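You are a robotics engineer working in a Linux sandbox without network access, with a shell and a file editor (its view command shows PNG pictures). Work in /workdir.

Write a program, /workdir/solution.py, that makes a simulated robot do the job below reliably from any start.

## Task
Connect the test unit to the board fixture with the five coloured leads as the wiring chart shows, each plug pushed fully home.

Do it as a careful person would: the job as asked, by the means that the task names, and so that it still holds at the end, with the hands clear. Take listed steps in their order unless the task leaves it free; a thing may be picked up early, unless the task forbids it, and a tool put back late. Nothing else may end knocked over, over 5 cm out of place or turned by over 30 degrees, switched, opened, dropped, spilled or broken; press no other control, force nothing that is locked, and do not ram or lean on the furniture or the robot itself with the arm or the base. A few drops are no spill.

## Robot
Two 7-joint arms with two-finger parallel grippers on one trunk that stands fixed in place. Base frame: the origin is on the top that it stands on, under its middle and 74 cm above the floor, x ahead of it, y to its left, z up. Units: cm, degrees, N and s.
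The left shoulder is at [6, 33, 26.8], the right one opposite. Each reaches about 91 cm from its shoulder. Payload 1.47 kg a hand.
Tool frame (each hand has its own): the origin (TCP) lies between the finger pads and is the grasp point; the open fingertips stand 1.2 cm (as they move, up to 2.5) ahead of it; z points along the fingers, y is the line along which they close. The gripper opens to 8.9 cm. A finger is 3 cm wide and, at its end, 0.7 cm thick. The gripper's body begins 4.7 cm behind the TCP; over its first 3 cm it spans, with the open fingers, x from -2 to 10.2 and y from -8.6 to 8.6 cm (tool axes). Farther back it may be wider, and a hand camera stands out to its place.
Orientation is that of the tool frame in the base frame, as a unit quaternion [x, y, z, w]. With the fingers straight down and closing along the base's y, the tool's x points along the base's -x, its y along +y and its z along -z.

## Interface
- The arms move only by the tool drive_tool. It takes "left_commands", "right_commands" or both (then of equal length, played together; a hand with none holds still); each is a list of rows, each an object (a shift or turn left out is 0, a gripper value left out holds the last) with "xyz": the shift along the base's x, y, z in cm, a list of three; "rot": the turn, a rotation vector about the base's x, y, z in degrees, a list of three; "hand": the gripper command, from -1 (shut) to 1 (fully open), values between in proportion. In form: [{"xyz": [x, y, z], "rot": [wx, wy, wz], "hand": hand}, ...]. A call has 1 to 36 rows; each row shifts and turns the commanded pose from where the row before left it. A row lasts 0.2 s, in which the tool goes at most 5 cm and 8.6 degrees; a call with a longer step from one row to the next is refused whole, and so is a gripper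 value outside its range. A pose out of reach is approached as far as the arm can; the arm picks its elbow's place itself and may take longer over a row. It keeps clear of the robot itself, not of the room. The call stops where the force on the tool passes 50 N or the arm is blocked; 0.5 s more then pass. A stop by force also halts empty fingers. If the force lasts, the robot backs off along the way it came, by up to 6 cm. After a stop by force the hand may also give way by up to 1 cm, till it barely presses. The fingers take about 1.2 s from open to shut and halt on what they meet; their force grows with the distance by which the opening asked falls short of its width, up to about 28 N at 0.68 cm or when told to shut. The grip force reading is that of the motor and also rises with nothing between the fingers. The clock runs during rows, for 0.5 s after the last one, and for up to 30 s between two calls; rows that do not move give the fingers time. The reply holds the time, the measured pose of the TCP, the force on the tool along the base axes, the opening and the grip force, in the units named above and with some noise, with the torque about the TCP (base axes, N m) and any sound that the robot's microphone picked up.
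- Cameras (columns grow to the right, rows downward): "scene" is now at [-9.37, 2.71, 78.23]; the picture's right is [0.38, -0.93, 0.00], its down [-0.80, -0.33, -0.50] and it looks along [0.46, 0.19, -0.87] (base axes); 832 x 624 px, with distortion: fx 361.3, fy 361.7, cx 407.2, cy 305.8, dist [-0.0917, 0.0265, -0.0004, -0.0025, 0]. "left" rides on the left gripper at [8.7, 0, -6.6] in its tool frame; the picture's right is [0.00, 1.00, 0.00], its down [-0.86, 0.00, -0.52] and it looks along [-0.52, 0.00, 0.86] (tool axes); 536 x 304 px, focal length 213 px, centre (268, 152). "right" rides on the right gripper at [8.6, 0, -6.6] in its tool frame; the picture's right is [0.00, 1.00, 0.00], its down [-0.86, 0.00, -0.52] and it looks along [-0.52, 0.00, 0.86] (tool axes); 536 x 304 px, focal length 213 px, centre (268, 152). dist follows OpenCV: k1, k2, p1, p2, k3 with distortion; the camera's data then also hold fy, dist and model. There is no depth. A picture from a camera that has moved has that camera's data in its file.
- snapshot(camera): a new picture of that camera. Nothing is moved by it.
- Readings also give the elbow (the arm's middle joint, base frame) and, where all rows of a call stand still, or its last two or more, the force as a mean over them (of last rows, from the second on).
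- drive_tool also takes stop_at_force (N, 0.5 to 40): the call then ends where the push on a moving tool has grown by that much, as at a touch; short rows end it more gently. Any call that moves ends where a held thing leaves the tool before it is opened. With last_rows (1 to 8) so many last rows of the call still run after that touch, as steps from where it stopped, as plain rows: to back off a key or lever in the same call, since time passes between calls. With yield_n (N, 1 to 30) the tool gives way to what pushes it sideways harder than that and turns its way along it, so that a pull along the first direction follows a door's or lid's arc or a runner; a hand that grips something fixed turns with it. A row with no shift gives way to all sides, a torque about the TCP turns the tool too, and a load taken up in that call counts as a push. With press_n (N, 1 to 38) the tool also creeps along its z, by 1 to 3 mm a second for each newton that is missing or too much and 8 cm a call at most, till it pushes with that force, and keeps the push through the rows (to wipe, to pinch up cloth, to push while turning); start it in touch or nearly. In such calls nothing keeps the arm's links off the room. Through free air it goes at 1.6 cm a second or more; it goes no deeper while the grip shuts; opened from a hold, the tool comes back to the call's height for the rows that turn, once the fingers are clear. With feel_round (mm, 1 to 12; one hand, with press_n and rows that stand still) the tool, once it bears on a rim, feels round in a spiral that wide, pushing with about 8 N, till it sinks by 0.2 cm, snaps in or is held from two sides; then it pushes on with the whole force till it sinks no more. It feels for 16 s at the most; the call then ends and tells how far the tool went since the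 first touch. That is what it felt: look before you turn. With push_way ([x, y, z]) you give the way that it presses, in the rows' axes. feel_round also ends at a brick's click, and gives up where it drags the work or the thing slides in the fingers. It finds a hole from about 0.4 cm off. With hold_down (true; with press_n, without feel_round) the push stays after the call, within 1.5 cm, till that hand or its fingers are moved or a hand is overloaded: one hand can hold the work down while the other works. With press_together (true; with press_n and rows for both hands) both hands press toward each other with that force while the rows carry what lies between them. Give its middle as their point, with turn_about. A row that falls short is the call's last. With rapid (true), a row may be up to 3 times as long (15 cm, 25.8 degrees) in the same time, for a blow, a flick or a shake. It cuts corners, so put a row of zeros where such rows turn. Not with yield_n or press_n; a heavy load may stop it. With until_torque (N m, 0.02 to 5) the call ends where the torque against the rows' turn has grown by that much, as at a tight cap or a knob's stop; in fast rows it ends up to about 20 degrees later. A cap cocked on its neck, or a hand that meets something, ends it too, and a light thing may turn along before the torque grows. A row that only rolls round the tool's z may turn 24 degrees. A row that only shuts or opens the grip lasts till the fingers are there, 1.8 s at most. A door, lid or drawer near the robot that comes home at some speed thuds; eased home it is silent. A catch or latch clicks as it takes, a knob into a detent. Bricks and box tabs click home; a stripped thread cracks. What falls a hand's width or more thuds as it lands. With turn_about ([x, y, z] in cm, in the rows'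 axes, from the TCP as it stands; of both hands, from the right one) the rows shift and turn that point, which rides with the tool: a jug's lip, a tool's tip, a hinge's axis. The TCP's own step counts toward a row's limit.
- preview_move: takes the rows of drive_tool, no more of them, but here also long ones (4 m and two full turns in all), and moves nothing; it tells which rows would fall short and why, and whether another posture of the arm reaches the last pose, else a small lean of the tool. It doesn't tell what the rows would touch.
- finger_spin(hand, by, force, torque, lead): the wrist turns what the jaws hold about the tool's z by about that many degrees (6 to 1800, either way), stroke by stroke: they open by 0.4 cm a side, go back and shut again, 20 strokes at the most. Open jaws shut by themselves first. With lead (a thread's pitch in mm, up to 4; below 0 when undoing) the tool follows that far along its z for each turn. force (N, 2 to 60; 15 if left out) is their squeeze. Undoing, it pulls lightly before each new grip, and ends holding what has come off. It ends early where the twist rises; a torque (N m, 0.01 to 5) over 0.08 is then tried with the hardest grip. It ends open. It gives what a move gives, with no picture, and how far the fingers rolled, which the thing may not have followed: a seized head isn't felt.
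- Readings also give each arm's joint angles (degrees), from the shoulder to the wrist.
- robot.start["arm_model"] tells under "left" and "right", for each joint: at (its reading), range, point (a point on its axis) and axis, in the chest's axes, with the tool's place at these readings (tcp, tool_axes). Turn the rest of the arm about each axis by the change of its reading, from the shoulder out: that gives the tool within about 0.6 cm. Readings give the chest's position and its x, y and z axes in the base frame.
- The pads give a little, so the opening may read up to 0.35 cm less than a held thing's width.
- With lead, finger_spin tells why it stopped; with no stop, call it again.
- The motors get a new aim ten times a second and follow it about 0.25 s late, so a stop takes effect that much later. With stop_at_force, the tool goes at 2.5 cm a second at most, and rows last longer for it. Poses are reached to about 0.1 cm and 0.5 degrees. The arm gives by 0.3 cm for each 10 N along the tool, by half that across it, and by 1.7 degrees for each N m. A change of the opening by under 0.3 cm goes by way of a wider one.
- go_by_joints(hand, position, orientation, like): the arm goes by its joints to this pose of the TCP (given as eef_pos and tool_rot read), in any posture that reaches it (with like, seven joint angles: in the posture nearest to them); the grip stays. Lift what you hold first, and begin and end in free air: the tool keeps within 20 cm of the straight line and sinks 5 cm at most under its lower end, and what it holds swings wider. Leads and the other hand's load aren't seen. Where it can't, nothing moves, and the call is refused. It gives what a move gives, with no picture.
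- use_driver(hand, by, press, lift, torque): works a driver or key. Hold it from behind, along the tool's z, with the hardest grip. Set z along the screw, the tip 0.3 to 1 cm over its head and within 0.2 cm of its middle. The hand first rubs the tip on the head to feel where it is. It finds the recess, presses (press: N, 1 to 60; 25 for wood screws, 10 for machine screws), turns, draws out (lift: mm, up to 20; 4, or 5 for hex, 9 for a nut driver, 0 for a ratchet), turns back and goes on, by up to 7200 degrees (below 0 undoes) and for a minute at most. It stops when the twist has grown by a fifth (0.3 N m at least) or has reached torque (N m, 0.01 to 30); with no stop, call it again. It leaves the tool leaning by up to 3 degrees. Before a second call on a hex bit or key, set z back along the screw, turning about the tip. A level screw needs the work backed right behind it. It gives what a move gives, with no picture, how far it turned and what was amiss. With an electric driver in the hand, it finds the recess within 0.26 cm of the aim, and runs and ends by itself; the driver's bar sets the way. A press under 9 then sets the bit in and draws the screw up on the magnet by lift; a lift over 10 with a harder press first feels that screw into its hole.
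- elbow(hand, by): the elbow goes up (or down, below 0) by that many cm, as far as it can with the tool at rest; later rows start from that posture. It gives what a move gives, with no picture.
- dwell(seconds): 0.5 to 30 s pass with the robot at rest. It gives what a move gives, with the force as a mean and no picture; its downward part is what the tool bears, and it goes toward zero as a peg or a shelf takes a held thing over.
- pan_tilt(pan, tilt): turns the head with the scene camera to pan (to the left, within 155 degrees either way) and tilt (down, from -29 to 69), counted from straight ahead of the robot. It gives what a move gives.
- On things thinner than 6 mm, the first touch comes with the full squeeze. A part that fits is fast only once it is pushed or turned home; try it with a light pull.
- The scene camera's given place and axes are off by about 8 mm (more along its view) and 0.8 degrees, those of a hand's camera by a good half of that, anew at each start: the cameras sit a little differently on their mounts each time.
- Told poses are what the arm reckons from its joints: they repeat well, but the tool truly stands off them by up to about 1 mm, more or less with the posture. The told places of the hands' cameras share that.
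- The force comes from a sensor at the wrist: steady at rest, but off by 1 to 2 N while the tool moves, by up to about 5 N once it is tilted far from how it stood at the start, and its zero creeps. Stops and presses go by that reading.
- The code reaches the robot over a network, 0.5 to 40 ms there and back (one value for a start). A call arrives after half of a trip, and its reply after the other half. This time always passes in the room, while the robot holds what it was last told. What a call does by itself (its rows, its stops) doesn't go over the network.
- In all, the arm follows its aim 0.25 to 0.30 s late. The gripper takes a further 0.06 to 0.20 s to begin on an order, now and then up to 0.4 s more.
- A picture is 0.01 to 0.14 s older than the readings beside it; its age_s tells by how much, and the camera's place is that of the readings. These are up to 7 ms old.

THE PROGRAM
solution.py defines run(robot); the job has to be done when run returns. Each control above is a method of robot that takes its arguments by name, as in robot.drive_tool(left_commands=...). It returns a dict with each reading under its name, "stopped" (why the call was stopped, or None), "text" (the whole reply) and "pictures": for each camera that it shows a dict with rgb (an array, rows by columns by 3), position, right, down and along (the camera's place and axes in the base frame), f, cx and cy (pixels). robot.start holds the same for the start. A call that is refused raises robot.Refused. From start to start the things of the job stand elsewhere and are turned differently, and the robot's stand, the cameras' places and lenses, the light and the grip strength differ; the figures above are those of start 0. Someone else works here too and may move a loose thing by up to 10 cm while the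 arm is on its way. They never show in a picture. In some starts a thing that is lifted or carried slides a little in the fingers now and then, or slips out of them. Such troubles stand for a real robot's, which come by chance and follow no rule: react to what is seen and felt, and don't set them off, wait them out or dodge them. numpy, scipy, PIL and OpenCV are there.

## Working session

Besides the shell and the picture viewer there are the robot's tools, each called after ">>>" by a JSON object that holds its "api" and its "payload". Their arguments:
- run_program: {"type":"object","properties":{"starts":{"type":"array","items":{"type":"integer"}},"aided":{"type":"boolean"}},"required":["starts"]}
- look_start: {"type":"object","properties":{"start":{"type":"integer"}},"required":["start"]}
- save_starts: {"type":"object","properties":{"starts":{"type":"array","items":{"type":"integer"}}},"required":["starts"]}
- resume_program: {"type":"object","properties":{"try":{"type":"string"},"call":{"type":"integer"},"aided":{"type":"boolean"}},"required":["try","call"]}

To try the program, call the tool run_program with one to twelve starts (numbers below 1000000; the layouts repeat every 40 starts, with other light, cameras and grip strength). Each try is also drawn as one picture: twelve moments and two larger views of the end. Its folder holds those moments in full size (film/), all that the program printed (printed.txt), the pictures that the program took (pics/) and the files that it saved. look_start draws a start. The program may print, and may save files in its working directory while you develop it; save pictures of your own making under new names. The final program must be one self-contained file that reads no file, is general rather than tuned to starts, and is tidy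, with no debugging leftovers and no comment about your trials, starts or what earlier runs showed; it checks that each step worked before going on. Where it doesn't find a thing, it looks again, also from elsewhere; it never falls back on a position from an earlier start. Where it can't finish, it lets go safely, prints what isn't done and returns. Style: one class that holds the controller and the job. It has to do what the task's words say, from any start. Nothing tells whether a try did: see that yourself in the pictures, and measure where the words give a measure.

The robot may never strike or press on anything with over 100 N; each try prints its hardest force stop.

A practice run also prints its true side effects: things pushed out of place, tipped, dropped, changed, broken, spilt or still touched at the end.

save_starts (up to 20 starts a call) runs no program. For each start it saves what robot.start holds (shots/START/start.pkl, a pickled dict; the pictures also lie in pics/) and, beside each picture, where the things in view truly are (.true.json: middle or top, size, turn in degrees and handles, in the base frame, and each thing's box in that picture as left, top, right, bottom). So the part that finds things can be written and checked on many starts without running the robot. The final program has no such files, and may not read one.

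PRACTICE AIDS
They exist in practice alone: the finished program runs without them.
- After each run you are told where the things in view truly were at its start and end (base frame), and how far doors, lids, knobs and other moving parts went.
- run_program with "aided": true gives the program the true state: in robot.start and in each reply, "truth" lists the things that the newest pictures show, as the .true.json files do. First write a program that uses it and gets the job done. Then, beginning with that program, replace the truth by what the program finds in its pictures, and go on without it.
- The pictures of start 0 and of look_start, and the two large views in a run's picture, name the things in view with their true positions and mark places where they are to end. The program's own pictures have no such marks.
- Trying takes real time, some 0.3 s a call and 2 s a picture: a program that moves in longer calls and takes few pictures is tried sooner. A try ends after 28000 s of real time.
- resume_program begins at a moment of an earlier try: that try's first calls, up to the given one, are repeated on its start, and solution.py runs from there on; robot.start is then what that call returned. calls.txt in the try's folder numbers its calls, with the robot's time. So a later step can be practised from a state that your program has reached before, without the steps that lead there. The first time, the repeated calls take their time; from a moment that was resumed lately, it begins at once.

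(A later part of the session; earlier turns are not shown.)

>>> {"api": "run_program", "payload": {"starts": [73,113,72,78,249,215,216,201,207,202]}}

```text
start 73: the program ran to its end; ended at 586 s after 325 calls; force stops 0; side effects: none; picture: runs/027_start73/film.png
truly, at the start (base frame, cm): yellow test lead middle [38.2, 2.7, 0.3]; yellow plug middle [21.7, -15.0, 0.7], turned 90.0 degrees; yellow plug middle [54.7, 20.4, 0.7], turned 30.0 degrees; red test lead middle [42.8, 12.9, 0.3]; red plug middle [25.5, -4.0, 0.7], turned 39.0 degrees; red plug middle [60.2, 29.7, 0.7], turned 4.0 degrees; green test lead middle [33.8, 9.1, 0.3]; green plug middle [17.1, -8.4, 0.7], turned 34.0 degrees; green plug middle [50.5, 26.6, 0.7], turned 45.0 degrees; black test lead middle [23.4, 14.6, 0.3]; black plug middle [6.6, -2.8, 0.7], turned 27.0 degrees; black plug middle [40.2, 32.1, 0.7], turned 52.0 degrees; blue test lead middle [33.7, 22.2, 0.3]; blue plug middle [16.0, 5.7, 0.7], turned 16.0 degrees; blue plug middle [51.2, 38.8, 0.7], turned 46.0 degrees; wiring chart middle [36.3, 70.6, 13.3], turned 27.0 degrees
truly, at the end (base frame, cm): yellow test lead middle [33.5, 10.3, 2.1]; yellow plug middle [19.3, 12.5, 4.0], turned -109.0 degrees; yellow plug middle [34.3, 27.5, 4.0], turned 40.0 degrees; red test lead middle [30.8, 8.4, 1.9]; red plug middle [14.0, 7.1, 4.0], turned -150.0 degrees; red plug middle [31.6, 24.8, 4.0], turned 126.0 degrees; green test lead middle [40.2, 16.6, 1.8]; green plug middle [24.7, 17.9, 4.0], turned -178.0 degrees; green plug middle [39.7, 32.9, 4.0], turned 32.0 degrees; black test lead middle [34.1, 12.3, 1.8]; black plug middle [16.6, 9.8, 4.0], turned -133.0 degrees; black plug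 middle [37.1, 30.1, 4.0], turned 4.0 degrees; blue test lead middle [39.6, 17.7, 1.8]; blue plug middle [22.0, 15.2, 4.0], turned -137.0 degrees; blue plug middle [42.4, 35.5, 4.0], turned 40.0 degrees

start 113: the program ran to its end; ended at 518 s after 283 calls; force stops 0; side effects: none; picture: runs/027_start113/film.png
truly, at the start (base frame, cm): yellow test lead middle [38.2, 2.7, 0.3]; yellow plug middle [21.7, -15.0, 0.7], turned 90.0 degrees; yellow plug middle [54.7, 20.4, 0.7], turned 30.0 degrees; red test lead middle [42.8, 12.9, 0.3]; red plug middle [25.5, -4.0, 0.7], turned 39.0 degrees; red plug middle [60.2, 29.7, 0.7], turned 4.0 degrees; green test lead middle [33.8, 9.1, 0.3]; green plug middle [17.1, -8.4, 0.7], turned 34.0 degrees; green plug middle [50.5, 26.6, 0.7], turned 45.0 degrees; black test lead middle [23.4, 14.6, 0.3]; black plug middle [6.6, -2.8, 0.7], turned 27.0 degrees; black plug middle [40.2, 32.1, 0.7], turned 52.0 degrees; blue test lead middle [33.7, 22.2, 0.3]; blue plug middle [16.0, 5.7, 0.7], turned 16.0 degrees; blue plug middle [51.2, 38.8, 0.7], turned 46.0 degrees; wiring chart middle [36.3, 70.6, 13.3], turned 27.0 degrees
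truly, at the end (base frame, cm): yellow test lead middle [34.9, 11.2, 2.1]; yellow plug middle [19.3, 12.5, 4.0], turned -36.0 degrees; yellow plug middle [34.3, 27.5, 4.0], turned -173.0 degrees; red test lead middle [30.5, 8.0, 1.8]; red plug middle [14.0, 7.1, 4.0], turned 108.0 degrees; red plug middle [31.6, 24.8, 4.0], turned 94.0 degrees; green test lead middle [40.6, 16.9, 1.9]; green plug middle [24.7, 17.9, 4.0], turned -125.0 degrees; green plug middle [39.7, 32.8, 4.0], turned 33.0 degrees; black test lead middle [34.1, 12.2, 1.8]; black plug middle [16.6, 9.8, 4.0], turned -134.0 degrees; black plug middle [37.1, 30.1, 4.0], turned -43.0 degrees; blue test lead middle [39.6, 17.7, 1.8]; blue plug middle [22.0, 15.2, 4.0], turned -135.0 degrees; blue plug middle [42.4, 35.5, 4.0], turned 158.0 degrees

start 72: the program ran to its end; ended at 601 s after 322 calls; force stops 0; side effects: none; picture: runs/027_start72/film.png
truly, at the start (base frame, cm): yellow test lead middle [47.4, 14.6, 0.3]; yellow plug middle [31.3, -3.4, 0.7], turned 91.0 degrees; yellow plug middle [63.6, 32.6, 0.7], turned 32.0 degrees; red test lead middle [22.5, 11.5, 0.3]; red plug middle [6.2, -6.4, 0.7], turned 102.0 degrees; red plug middle [38.8, 29.4, 0.7], turned 4.0 degrees; green test lead middle [38.7, 12.9, 0.3]; green plug middle [20.9, -3.6, 0.7], turned 30.0 degrees; green plug middle [56.5, 29.2, 0.7], turned 42.0 degrees; black test lead middle [33.6, 25.9, 0.3]; black plug middle [17.3, 8.0, 0.7], turned 33.0 degrees; black plug middle [49.9, 43.9, 0.7], turned 53.0 degrees; blue test lead middle [31.1, 18.0, 0.3]; blue plug middle [12.9, 2.0, 0.7], turned 39.0 degrees; blue plug middle [49.0, 34.2, 0.7], turned 59.0 degrees
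truly, at the end (base frame, cm): yellow test lead middle [34.4, 11.1, 2.0]; yellow plug middle [19.3, 12.5, 4.0], turned -126.0 degrees; yellow plug middle [34.3, 27.5, 4.0], turned 158.0 degrees; red test lead middle [31.4, 8.4, 1.9]; red plug middle [13.9, 7.1, 4.0], turned 15.0 degrees; red plug middle [31.6, 24.8, 4.0], turned -125.0 degrees; green test lead middle [40.5, 17.0, 2.0]; green plug middle [24.7, 17.9, 4.0], turned -130.0 degrees; green plug middle [39.8, 32.8, 4.0], turned -148.0 degrees; black test lead middle [34.6, 12.9, 1.7]; black plug middle [16.6, 9.8, 4.0], turned -134.0 degrees; black plug middle [37.1, 30.1, 4.0], turned -131.0 degrees; blue test lead middle [39.9, 17.9, 2.1]; blue plug middle [22.0, 15.2, 4.0], turned -143.0 degrees; blue plug middle [42.4, 35.5, 4.0], turned -141.0 degrees

start 78: the program ran to its end; ended at 597 s after 315 calls; force stops 0; side effects: none; picture: runs/027_start78/film.png
truly, at the start (base frame, cm): yellow test lead middle [53.0, 17.4, 0.3]; yellow plug middle [36.8, -0.5, 0.7], turned 91.0 degrees; yellow plug middle [69.3, 35.3, 0.7], turned 31.0 degrees; red test lead middle [44.6, 14.4, 0.3]; red plug middle [28.0, -3.1, 0.7], turned 41.0 degrees; red plug middle [61.4, 31.9, 0.7], turned 6.0 degrees; green test lead middle [43.9, 28.0, 0.3]; green plug middle [23.9, 14.6, 0.7], turned 21.0 degrees; green plug middle [64.5, 40.4, 0.7], turned 25.0 degrees; black test lead middle [27.0, 20.1, 0.3]; black plug middle [9.2, 3.8, 0.7], turned 30.0 degrees; black plug middle [44.9, 36.5, 0.7], turned 45.0 degrees; blue test lead middle [48.1, 28.6, 0.4]; blue plug middle [30.9, 14.0, 0.7], turned 70.0 degrees; blue plug middle [61.4, 48.0, 0.7], turned 144.0 degrees; wiring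 chart middle [49.5, 77.4, 13.3], turned 40.0 degrees
truly, at the end (base frame, cm): yellow test lead middle [42.0, 18.3, 2.0]; yellow plug middle [26.4, 19.6, 4.0], turned -130.0 degrees; yellow plug middle [41.4, 34.5, 4.0], turned 178.0 degrees; red test lead middle [37.9, 15.0, 1.8]; red plug middle [21.0, 14.2, 4.0], turned -114.0 degrees; red plug middle [38.7, 31.9, 4.0], turned -127.0 degrees; green test lead middle [48.4, 25.4, 1.9]; green plug middle [31.8, 24.9, 4.0], turned -139.0 degrees; green plug middle [46.8, 39.9, 4.0], turned 113.0 degrees; black test lead middle [41.3, 19.4, 1.8]; black plug middle [23.7, 16.9, 4.0], turned -133.0 degrees; black plug middle [44.1, 37.2, 4.0], turned 89.0 degrees; blue test lead middle [46.8, 24.8, 2.0]; blue plug middle [29.1, 22.3, 4.0], turned -137.0 degrees; blue plug middle [49.4, 42.6, 4.0], turned 171.0 degrees

start 249: the program ran to its end; ended at 518 s after 282 calls; force stops 0; side effects: none; picture: runs/027_start249/film.png
truly, at the start (base frame, cm): yellow test lead middle [45.4, 23.0, 0.3]; yellow plug middle [28.2, 6.0, 0.7], turned 90.0 degrees; yellow plug middle [62.6, 40.1, 0.7], turned 24.0 degrees; red test lead middle [33.2, 3.8, 0.3]; red plug middle [15.0, -12.0, 0.7], turned -37.0 degrees; red plug middle [51.6, 19.6, 0.7], turned 41.0 degrees; green test lead middle [42.7, 9.3, 0.3]; green plug middle [29.3, -10.9, 0.7], turned 37.0 degrees; green plug middle [56.2, 29.4, 0.7], turned 137.0 degrees; black test lead middle [33.0, 17.7, 0.4]; black plug middle [19.5, -2.3, 0.7], turned 59.0 degrees; black plug middle [45.7, 38.3, 0.7], turned 67.0 degrees; blue test lead middle [33.9, 21.6, 0.3]; blue plug middle [16.4, 4.8, 0.7], turned -10.0 degrees; blue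 plug middle [51.4, 38.3, 0.7], turned 25.0 degrees; wiring chart middle [36.5, 62.0, 13.3], turned 33.0 degrees
truly, at the end (base frame, cm): yellow test lead middle [34.6, 11.0, 1.8]; yellow plug middle [19.3, 12.5, 4.0], turned 123.0 degrees; yellow plug middle [34.3, 27.5, 4.0], turned 173.0 degrees; red test lead middle [30.6, 7.7, 2.0]; red plug middle [13.9, 7.1, 4.0], turned 42.0 degrees; red plug middle [31.6, 24.8, 4.0], turned 2.0 degrees; green test lead middle [40.6, 17.0, 1.9]; green plug middle [24.7, 17.9, 4.0], turned -130.0 degrees; green plug middle [39.7, 32.9, 4.0], turned 122.0 degrees; black test lead middle [34.6, 12.6, 1.8]; black plug middle [16.6, 9.8, 4.0], turned -125.0 degrees; black plug middle [37.1, 30.1, 4.0], turned -67.0 degrees; blue test lead middle [39.3, 17.6, 1.8]; blue plug middle [22.0, 15.2, 4.0], turned -135.0 degrees; blue plug middle [42.4, 35.5, 4.0], turned 73.0 degrees; wiring chart middle [36.5, 62.0, 13.3], turned 33.0 degrees

start 215: the program ran to its end; ended at 574 s after 307 calls; force stops 0; side effects: none; picture: runs/027_start215/film.png
truly, at the start (base frame, cm): yellow test lead middle [44.1, 6.2, 0.3]; yellow plug middle [25.5, -9.3, 0.7], turned 83.0 degrees; yellow plug middle [62.6, 21.7, 0.7], turned 23.0 degrees; red test lead middle [35.3, 6.7, 0.3]; red plug middle [16.3, -8.3, 0.7], turned 33.0 degrees; red plug middle [54.3, 21.7, 0.7], turned -2.0 degrees; green test lead middle [42.0, 24.3, 0.3]; green plug middle [21.9, 11.0, 0.7], turned -109.0 degrees; green plug middle [61.7, 38.3, 0.7], turned 23.0 degrees; black test lead middle [26.8, 11.6, 0.3]; black plug middle [8.4, -4.0, 0.7], turned -7.0 degrees; black plug middle [44.2, 28.4, 0.7], turned 50.0 degrees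; blue test lead middle [34.4, 21.5, 0.5]; blue plug middle [16.8, 4.9, 0.9], turned -42.0 degrees; blue plug middle [52.4, 37.3, 0.7], turned 104.0 degrees; wiring chart middle [40.6, 72.0, 13.3], turned 21.0 degrees
truly, at the end (base frame, cm): yellow test lead middle [34.9, 11.2, 1.9]; yellow plug middle [19.3, 12.5, 4.0], turned -133.0 degrees; yellow plug middle [34.3, 27.5, 4.0], turned 142.0 degrees; red test lead middle [30.8, 8.0, 1.8]; red plug middle [13.9, 7.1, 4.0], turned 42.0 degrees; red plug middle [31.6, 24.8, 4.0], turned 30.0 degrees; green test lead middle [41.7, 19.0, 1.8]; green plug middle [24.7, 17.9, 4.0], turned 2.0 degrees; green plug middle [39.7, 32.9, 4.0], turned 149.0 degrees; black test lead middle [34.5, 12.6, 1.9]; black plug middle [16.6, 9.8, 4.0], turned -112.0 degrees; black plug middle [37.0, 30.2, 4.0], turned -120.0 degrees; blue test lead middle [39.6, 17.7, 1.9]; blue plug middle [22.0, 15.2, 4.0], turned -156.0 degrees; blue plug middle [42.4, 35.5, 4.0], turned -164.0 degrees

start 216: the program ran to its end; ended at 660 s after 356 calls; force stops 1, the hardest at 50 N; side effects: none; picture: runs/027_start216/film.png
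truly, at the start (base frame, cm): yellow test lead middle [55.4, 18.7, 0.3]; yellow plug middle [37.9, 3.1, 0.7], turned 77.0 degrees; yellow plug middle [71.0, 37.0, 0.7], turned 83.0 degrees; red test lead middle [46.7, 15.6, 0.4]; red plug middle [30.4, -2.1, 0.7], turned 168.0 degrees; red plug middle [64.4, 31.8, 0.7], turned 26.0 degrees; green test lead middle [43.0, 12.3, 0.3]; green plug middle [23.6, -2.2, 0.7], turned 179.0 degrees; green plug middle [63.6, 24.9, 0.7], turned 25.0 degrees; black test lead middle [32.2, 17.1, 0.3]; black plug middle [13.5, 1.7, 0.7], turned 21.0 degrees; black plug middle [50.8, 32.5, 0.7], turned 45.0 degrees; blue test lead middle [28.9, 21.4, 0.3]; blue plug middle [10.3, 5.9, 0.7], turned 12.0 degrees; blue plug middle [47.4, 37.0, 0.7], turned 43.0 degrees; wiring chart middle [48.7, 78.1, 13.3], turned 38.0 degrees
truly, at the end (base frame, cm): yellow test lead middle [43.5, 20.0, 1.9]; yellow plug middle [26.4, 19.6, 4.0], turned -173.0 degrees; yellow plug middle [41.4, 34.6, 4.0], turned 173.0 degrees; red test lead middle [37.8, 14.9, 1.8]; red plug middle [21.0, 14.2, 4.0], turned -175.0 degrees; red plug middle [38.7, 31.9, 4.0], turned -36.0 degrees; green test lead middle [45.8, 23.0, 2.1]; green plug middle [31.7, 24.9, 4.0], turned -150.0 degrees; green plug middle [46.8, 39.9, 4.0], turned 123.0 degrees; black test lead middle [41.5, 19.7, 1.8]; black plug middle [23.7, 16.9, 4.0], turned -149.0 degrees; black plug middle [44.1, 37.2, 4.0], turned -130.0 degrees; blue test lead middle [46.5, 24.7, 1.9]; blue plug middle [29.1, 22.3, 4.0], turned -137.0 degrees; blue plug middle [49.4, 42.6, 4.0], turned -147.0 degrees

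start 201: the program ran to its end; ended at 638 s after 338 calls; force stops 0; side effects: none; picture: runs/027_start201/film.png
truly, at the start (base frame, cm): yellow test lead middle [47.6, 9.2, 0.3]; yellow plug middle [29.4, -5.0, 0.7], turned 71.0 degrees; yellow plug middle [65.0, 24.9, 0.7], turned 61.0 degrees; red test lead middle [40.6, 6.3, 0.4]; red plug middle [20.6, -7.2, 0.7], turned -10.0 degrees; red plug middle [60.6, 19.7, 0.7], turned 77.0 degrees; green test lead middle [42.8, 34.4, 0.3]; green plug middle [25.6, 17.5, 0.7], turned 14.0 degrees; green plug middle [60.6, 50.7, 0.7], turned -16.0 degrees; black test lead middle [35.7, 21.8, 0.3]; black plug middle [15.0, 9.2, 0.7], turned -9.0 degrees; black plug middle [55.7, 35.2, 0.7], turned 55.0 degrees; blue test lead middle [42.9, 29.3, 0.5]; blue plug middle [27.4, 11.5, 0.7], turned -85.0 degrees; blue plug middle [54.4, 50.3, 0.7], turned 50.0 degrees; wiring chart middle [50.4, 79.0, 13.3], turned 32.0 degrees
truly, at the end (base frame, cm): yellow test lead middle [42.2, 18.5, 1.9]; yellow plug middle [26.4, 19.6, 4.0], turned -90.0 degrees; yellow plug middle [41.4, 34.5, 4.0], turned -120.0 degrees; red test lead middle [37.7, 14.8, 1.9]; red plug middle [21.0, 14.2, 4.0], turned -33.0 degrees; red plug middle [38.7, 31.9, 4.0], turned 63.0 degrees; green test lead middle [47.8, 24.3, 1.7]; green plug middle [31.8, 24.9, 4.0], turned -171.0 degrees; green plug middle [46.8, 39.9, 4.0], turned -126.0 degrees; black test lead middle [41.1, 19.2, 1.9]; black plug middle [23.7, 16.9, 4.0], turned -132.0 degrees; black plug middle [44.1, 37.2, 4.0], turned 27.0 degrees; blue test lead middle [47.0, 25.2, 1.9]; blue plug middle [29.1, 22.3, 4.0], turned -123.0 degrees; blue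 plug middle [49.4, 42.6, 4.0], turned -133.0 degrees

start 207: the program ran to its end; ended at 525 s after 285 calls; force stops 0; side effects: none; picture: runs/027_start207/film.png
truly, at the start (base frame, cm): yellow test lead middle [50.3, 17.1, 0.3]; yellow plug middle [33.2, -0.1, 0.7], turned 88.0 degrees; yellow plug middle [67.4, 34.2, 0.7], turned 29.0 degrees; red test lead middle [39.3, 0.7, 0.3]; red plug middle [22.2, -16.4, 0.7], turned 40.0 degrees; red plug middle [56.4, 17.9, 0.7], turned 5.0 degrees; green test lead middle [33.6, 16.7, 0.4]; green plug middle [22.4, -4.6, 0.7], turned 113.0 degrees; green plug middle [46.0, 37.4, 0.7], turned 24.0 degrees; black test lead middle [31.0, 10.5, 0.3]; black plug middle [13.4, -5.6, 0.7], turned 21.0 degrees; black plug middle [48.3, 27.2, 0.7], turned 42.0 degrees; blue test lead middle [36.7, 20.8, 0.3]; blue plug middle [18.7, 5.0, 0.7], turned 8.0 degrees; blue plug middle [54.5, 37.1, 0.7], turned 39.0 degrees; wiring chart middle [41.6, 69.7, 13.3], turned 27.0 degrees
truly, at the end (base frame, cm): yellow test lead middle [34.9, 11.3, 1.9]; yellow plug middle [19.3, 12.5, 4.0], turned 59.0 degrees; yellow plug middle [34.3, 27.5, 4.0], turned -153.0 degrees; red test lead middle [30.8, 7.8, 2.1]; red plug middle [13.9, 7.1, 4.0], turned -67.0 degrees; red plug middle [31.6, 24.8, 4.0], turned 17.0 degrees; green test lead middle [40.8, 17.3, 1.8]; green plug middle [24.7, 17.9, 4.0], turned -130.0 degrees; green plug middle [39.7, 32.9, 4.0], turned -100.0 degrees; black test lead middle [34.3, 12.4, 2.0]; black plug middle [16.6, 9.8, 4.0], turned -113.0 degrees; black plug middle [37.0, 30.1, 4.0], turned 20.0 degrees; blue test lead middle [39.8, 17.9, 1.8]; blue plug middle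 [22.0, 15.2, 4.0], turned -128.0 degrees; blue plug middle [42.4, 35.5, 4.0], turned 159.0 degrees

start 202: the program ran to its end; ended at 527 s after 288 calls; force stops 0; side effects: none; picture: runs/027_start202/film.png
truly, at the start (base frame, cm): yellow test lead middle [44.8, 26.6, 0.3]; yellow plug middle [24.0, 14.2, 0.7], turned 30.0 degrees; yellow plug middle [65.5, 39.2, 0.7], turned -45.0 degrees; red test lead middle [34.6, 6.1, 0.4]; red plug middle [18.7, -11.8, 0.7], turned -9.0 degrees; red plug middle [53.0, 21.7, 0.7], turned -178.0 degrees; green test lead middle [38.7, 9.3, 0.3]; green plug middle [24.6, -10.3, 0.7], turned 70.0 degrees; green plug middle [53.2, 28.7, 0.7], turned 65.0 degrees; black test lead middle [33.3, 11.9, 0.3]; black plug middle [18.1, -7.0, 0.7], turned -73.0 degrees; black plug middle [47.8, 31.3, 0.7], turned 55.0 degrees; blue test lead middle [33.8, 23.4, 0.3]; blue plug middle [18.4, 4.8, 0.7], turned 1.0 degrees; blue plug middle [49.2, 42.1, 0.7], turned 58.0 degrees; wiring chart middle [40.9, 74.2, 13.3], turned 34.0 degrees
truly, at the end (base frame, cm): yellow test lead middle [36.4, 14.3, 1.9]; yellow plug middle [19.3, 12.5, 4.0], turned -138.0 degrees; yellow plug middle [34.3, 27.5, 4.0], turned 71.0 degrees; red test lead middle [30.9, 8.0, 1.8]; red plug middle [13.9, 7.1, 4.0], turned -72.0 degrees; red plug middle [31.7, 24.8, 4.0], turned -110.0 degrees; green test lead middle [39.3, 15.9, 2.0]; green plug middle [24.7, 17.9, 4.0], turned -126.0 degrees; green plug middle [39.7, 32.8, 4.0], turned -104.0 degrees; black test lead middle [34.5, 12.6, 2.0]; black plug middle [16.6, 9.8, 4.0], turned -121.0 degrees; black plug middle [37.0, 30.2, 4.0], turned -5.0 degrees; blue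 test lead middle [39.2, 17.5, 1.9]; blue plug middle [22.0, 15.2, 4.0], turned -130.0 degrees; blue plug middle [42.4, 35.5, 4.0], turned -26.0 degrees
```

```bash
cd /workdir/dev; python3 sl.py 27 | cut -c1-170; grep -B8 -A6 "passed its limit" ../runs/027_start216/log.txt | cut -c1-230
```

```text
== 72 
47 SWEEP blue 0 [-24.1 4.1] right [-12. 2.9 2.6] -36.0 47.2
76 H red1 [12.3 3.3] L (0, 0, 18) NO[0. 0.15 0.33] rocked True -0.4
159 SWEEP blue 0 [-23.7 7.6] left [18. 6.6 2.7] -26.0 158.6
185 PULL blue 0 [-23.7 7.6] left [2.6 10.6] [4.7 13.9]
207 PULL blue 0 [-23.8 7.6] left [5. 10.3] [7.2 13.5]
401 H red0 [-33.6 6.1] L (0, 0, -18) put down at [-24.2 18.8 2.9]
END 10 601.3
(9 plain)
== 73 
49 SWEEP black 1 [15.8 2.2] left [10.5 2.5 2.6] -36.0 48.9
341 H yellow0 [-29.8 22.4] R (0, 14, 0)
345 H yellow0 [-29.8 22.4] R (0, 0, -18)
347 H yellow0 [-29.9 22.5] R (0, 14, 0)
360 PULL red 1 [18.5 18.7] right [-4.3 16.] [-6.1 9.7]
386 PULL yellow 1 [17.8 20.8] left [-0.8 20.9] [-3.4 11.9]
421 H yellow1 [11.3 18.8] L 
423 H yellow1 [11.9 19.4] L  NO[0.1 0.95 0.42] rocked True 6.2
512 PULL yellow 0 [-29.1 22.9] right [-24.2 22.1] [-22.3 18.7]
END 10 585.8
(9 plain)
== 78 
49 SWEEP black 1 [12.3 2.4] left [7.5 2.4 2.6] -36.0 48.9
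76 H green0 [-17.5 3.] R (0, 0, -18) !left the tool@86 caught 0.0 0.0
99 SWEEP green 0 [-17.5 2.9] right [-13.5 2.9 2.6] -36.0 98.6
126 H green0 [-18.2 8.7] R (180, 0, 0)
133 H green0 [-18.2 8.7] R (180, 14, 0)
151 PULL green 0 [-18.2 8.7] right [-9.3 8.8] [-9.4 14.8]
348 H black1 [15.9 8.9] L  NO[-0.02 0.91 0.33] rocked True -6.6
END 10 597.1
(9 plain)
== 113 
50 SWEEP black 1 [15.9 2.2] left [10.5 2.4 2.6] -36.0 49.9
344 H yellow0 [-29.9 22.3] R (0, 14, 0)
356 H yellow0 [-29.9 22.5] L  put down at [-21.8 17.8 3.]
END 10 518.4
(10 plain)
== 201 
50 SWEEP green 0 [-14.2 2.2] right [-9. 2.4 2.6] -36.0 50.0
77 SWEEP green 0 [-14.4 7.6] left [-0. 6.2 2.7] -26.0 77.3
103 SWEEP blue 0 [-17.1 8.9] left [9. 6.3 2.7] -26.0 102.9
128 SWEEP green 0 [-14.6 7.5] left [15. 5.4 2.7] -26.0 127.8
154 SWEEP blue 0 [-17.1 8.9] left [19.5 6.4 2.7] -26.0 153.5
180 PULL green 0 [-14.7 7.4] left [26.5 6.4] [34.6 9.2]
383 H blue0 [-19.8 7.2] R  NO[0.16 0.45 0.33] rocked True 6.3
END 10 638.2
(9 plain)
== 202 
49 SWEEP yellow 0 [-7.7 3.4] left [-3. 3.9 2.7] -26.0 48.9
76 H black1 [20.7 8.2] L  NO[0.04 0.22 0.23] rocked True -1.0
274 H red1 [17.7 18.6] L  NO[0.01 0.12 0.19] rocked True -4.1
440 H red0 [-33.1 17.8] R (0, 14, 0)
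452 H red0 [-33.1 17.9] L  put down at [-24.3 18.8 3.]
END 10 527.2
(8 plain)
== 207 
50 SWEEP green 1 [23.6 2.6] left [19.5 3.3 2.6] -36.0 50.3
435 H red0 [-31.1 23.7] R (0, 14, 0)
447 H red0 [-31.2 23.8] L  put down at [-24.2 18.8 3.]
END 10 525.0
(10 plain)
== 215 
59 SWEEP green 0 [-11.5 4.4] right [-7.5 4.4 2.7] -26.0 58.6
120 H blue0 [-19. 6.] R (0, 0, -8) caught 0.0 1.68
141 SWEEP blue 0 [-19.1 5.9] right [-15. 6. 2.7] -26.0 140.8
165 H blue0 [-19.3 8.8] R  cu0.76/0.0 snap
204 H black0 [-31.4 5.3] L (0, 0, -18) put down at [-26.6 17.7 3.1]
END 10 574.3
(9 plain)
== 216 
97 SWEEP blue 1 [22.1 1.] left [18. 2.4 2.6] -36.0 96.8
404 PULL yellow 1 [25.5 21.3] left [7.7 19.4] [5.9 13.2]
439 PULL yellow 1 [25.2 17.2] left [10.4 18.2] [10. 12.2]
472 ROLL green 1 [25.8 14.8] left [-0.1 1. 0.] !passed its limit@481
491 ROLL yellow 1 [25.5 13.4] left [-0.3 -0.9 0.]
519 ROLL green 1 [26. 13.9] left [-0. 1. 0.]
540 H yellow1 [25.1 11.8] L (180, 0, 0) put down at [22. 19. 2.7]
END 10 659.9
(10 plain)
== 249 
51 SWEEP black 1 [24.1 1.7] left [19.5 2.7 2.6] -36.0 50.8
122 H black1 [24.5 8.5] L  NO[0.06 -0.12 0.16] rocked True -4.8
237 H red1 [15. 19.1] L  NO[0.05 0.16 0.16] rocked True -0.8
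405 PULL yellow 1 [27.9 13.6] left [22.9 14.3] [18. 15.1]
434 H yellow1 [22.9 13.7] L  NO[0.03 0.21 0.18] rocked True -3.2
END 10 517.7
(7 plain)
over green 1 [('yellow', 1)]
  [472.4] r ->[-26.96  41.92  28.03] h-0 e[-0.02  0.08  0.03] F[-0.1, -0.1, -0.1] o8.84 q[ 50 -15 -27 122  -7  71  70]   
ROLL green 1 [25.8 14.8  0.6] left [-0.1  1.   0. ]
  [474.2] l ->[25.73 15.1  12.  ] h-7 e[-0.03  0.02  0.  ] F[-0.11, 0.25, -0.18] o2.2 q[-12  26  10 100  -5  54 -52]   
closeup green [25.91 14.85  0.65] -7 0.9 0.0
  [476.1] l ->[25.73 15.1  12.  ] h-7 e[0. 0. 0.] F[-0.02, 0.3, 0.21] o0.0 q[-12  26  10 100  -5  54 -52]   
  [477.7] l ->[25.91 15.17  4.67] h-6 e[ 0.04  0.01 -0.03] F[0.5, 0.1, 0.0] o0.0 q[-11  33   8 103  -7  44 -51]   
  [479.7] l ->[25.93 15.17  3.79] h-7 e[0.05 0.02 0.89] F[0.0, 0.3, 1.0] o0.0 q[-11  34   8 103  -7  43 -51] NOT-ARRIVED stopped in row 7 (left hand): the force on the tool changed by as much as was asked; the c 
  [481.2] l ->[25.84 16.31  3.78] h-7 e[-1.74  2.27  0.29] F[-0.4, -0.2, 1.0] o0.0 q[-10  36   8 101  -7  44 -50] NOT-ARRIVED stopped in row 5 (left hand): the force on the tool passed its limit at 50 N (the readings 
  [482.4] l ->[25.92 16.28  8.8 ] h-7 e[0.05 0.1  0.  ] F[0.0, 0.2, 0.1] o2.2 q[-11  30   9 100  -6  50 -51]   
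  [483.5] l ->[25.84 16.28 16.94] h-7 e[-0.01 -0.04 -0.06] F[-0.1, 0.1, 0.0] o2.2 q[-11  24  10  95  -5  61 -52]   
  [485.2] l ->[21.02 18.49 24.02] h0 e[0.   0.02 0.02] F[-0.1, 0.2, 0.1] o8.89 q[ -7  18  11  92  -3  70 -41]   
  [488.0] r ->[-21.    18.67  23.97] h-0 e[ 0.12 -0.12 -0.03] F[-0.3, 0.1, 0.1] o8.84 q[ 59  -7  -6 123  -1  64  98]   
STOCK 8 [('yellow', 26, 13, 0.87, False), ('green', 26, 16, 0.87, False)]
over yellow 1 [('green', 1)]
```

```bash
cd /workdir/dev && ls && wc -l p*.py hooks.py && cat final.sh build.sh && cat hooks.py
```

```text
__pycache__
ba0.py
build.sh
core.py
e100.py
e101.py
e102.py
e103.py
e99.py
ed.py
exp2.py
exp_head.py
final.sh
final_v1.py
final_v2.py
geo.py
hooks.py
mp.py
mp2.py
p1_base.py
p2_leads.py
p3_chart.py
p5_class.py
p6_see.py
p7_plan.py
p8_act.py
pv.py
resume_from.txt
run_dev.py
run_pull.py
run_resume.py
run_survey.py
sheet.py
sl.py
sl.sh
t1.py
t10.py
t11.py
t12.py
t13.py
t14.py
t15.py
t16.py
t17.py
t18.py
t19.py
t2.py
t20.py
t21.py
t22.py
t23.py
t24.py
t25.py
t26.py
t3.py
t4.py
t5.py
t6.py
t7.py
t8.py
t9.py
util.py
vw.py
  258 p1_base.py
  204 p2_leads.py
  109 p3_chart.py
  254 p5_class.py
  149 p6_see.py
  157 p7_plan.py
  447 p8_act.py
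    6 pv.py
   29 hooks.py
 1613 total
#!/bin/bash
cd /workdir; cat dev/p[0-9]*.py > dev/core.py
grep -v '# DEV$' dev/core.py > solution.py
printf '\n\ndef run(robot):\n    LeadJob(robot).run()\n' >> solution.py
python3 -m py_compile solution.py; grep -n "print(" solution.py; wc -l solution.py
#!/bin/bash
# usage: build.sh [runfile]
cd /workdir; cat dev/p[0-9]*.py > dev/core.py
if [ -n "$1" ]; then cat dev/core.py dev/hooks.py $1 > solution.py; fi
python3 -m py_compile dev/core.py solution.py


# ---- dev hooks
import pickle as _pk, time as _time, traceback as _tb
_log=open('log.txt','w',buffering=1) if __name__!='solution_check' else None
import builtins as _b
def print(*a,**k): _b.print(*a,file=_log,**k)
def _instrument(job):
    mv=job.move
    def move(hand,*poses,**kw):
        ok=mv(hand,*poses,**kw); s=job.state
        p,R=job.tool(hand); e=p-np.array(poses[-1])[:3]
        snd=[x for x in s['text'].split('\n') if 'heard' in x]
        print(f"  [{s['t']:.1f}] {hand[0]} ->{np.round(job.bench(p),2)} h{wrap(job.aim[hand][3]-job.yaw-90):.0f} e{np.round(e,2)} F{s.get(hand+'_mean force',s[hand+'_wrist_force'])} o{s[hand+'_opening']} q{np.round(s[hand+'_joint angles']).astype(int)} {'' if ok else 'NOT-ARRIVED'} {(s['stopped'] or '')[:90]} {snd or ''}")
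        return ok
    job.move=move
    job._views=[]
    lk=job.look
    def look(c):
        v=lk(c); job._views.append(dict(cam=c,told=v['told'],t=job.state['t'],tool=job.tool(c) if c in HANDS else None,opening=job.state.get(c+'_opening'),mount=job.mount.get(c),tag=_tb.extract_stack()[-2].name))
        return v
    job.look=look
def _dump(job):
    vs=[]
    for v in job._views:
        t=dict(v['told']); t['png']=cv2.imencode('.png',t.pop('rgb'))[1]; vs.append(dict(v,told=t))
    keep={k:getattr(job,k,None) for k in ('mount','rows','origin','yaw','model','chest','wiring','plugged')}
    _pk.dump(dict(keep,views=vs),open('dump.pkl','wb'))
SWEEP_FIRST=True
```

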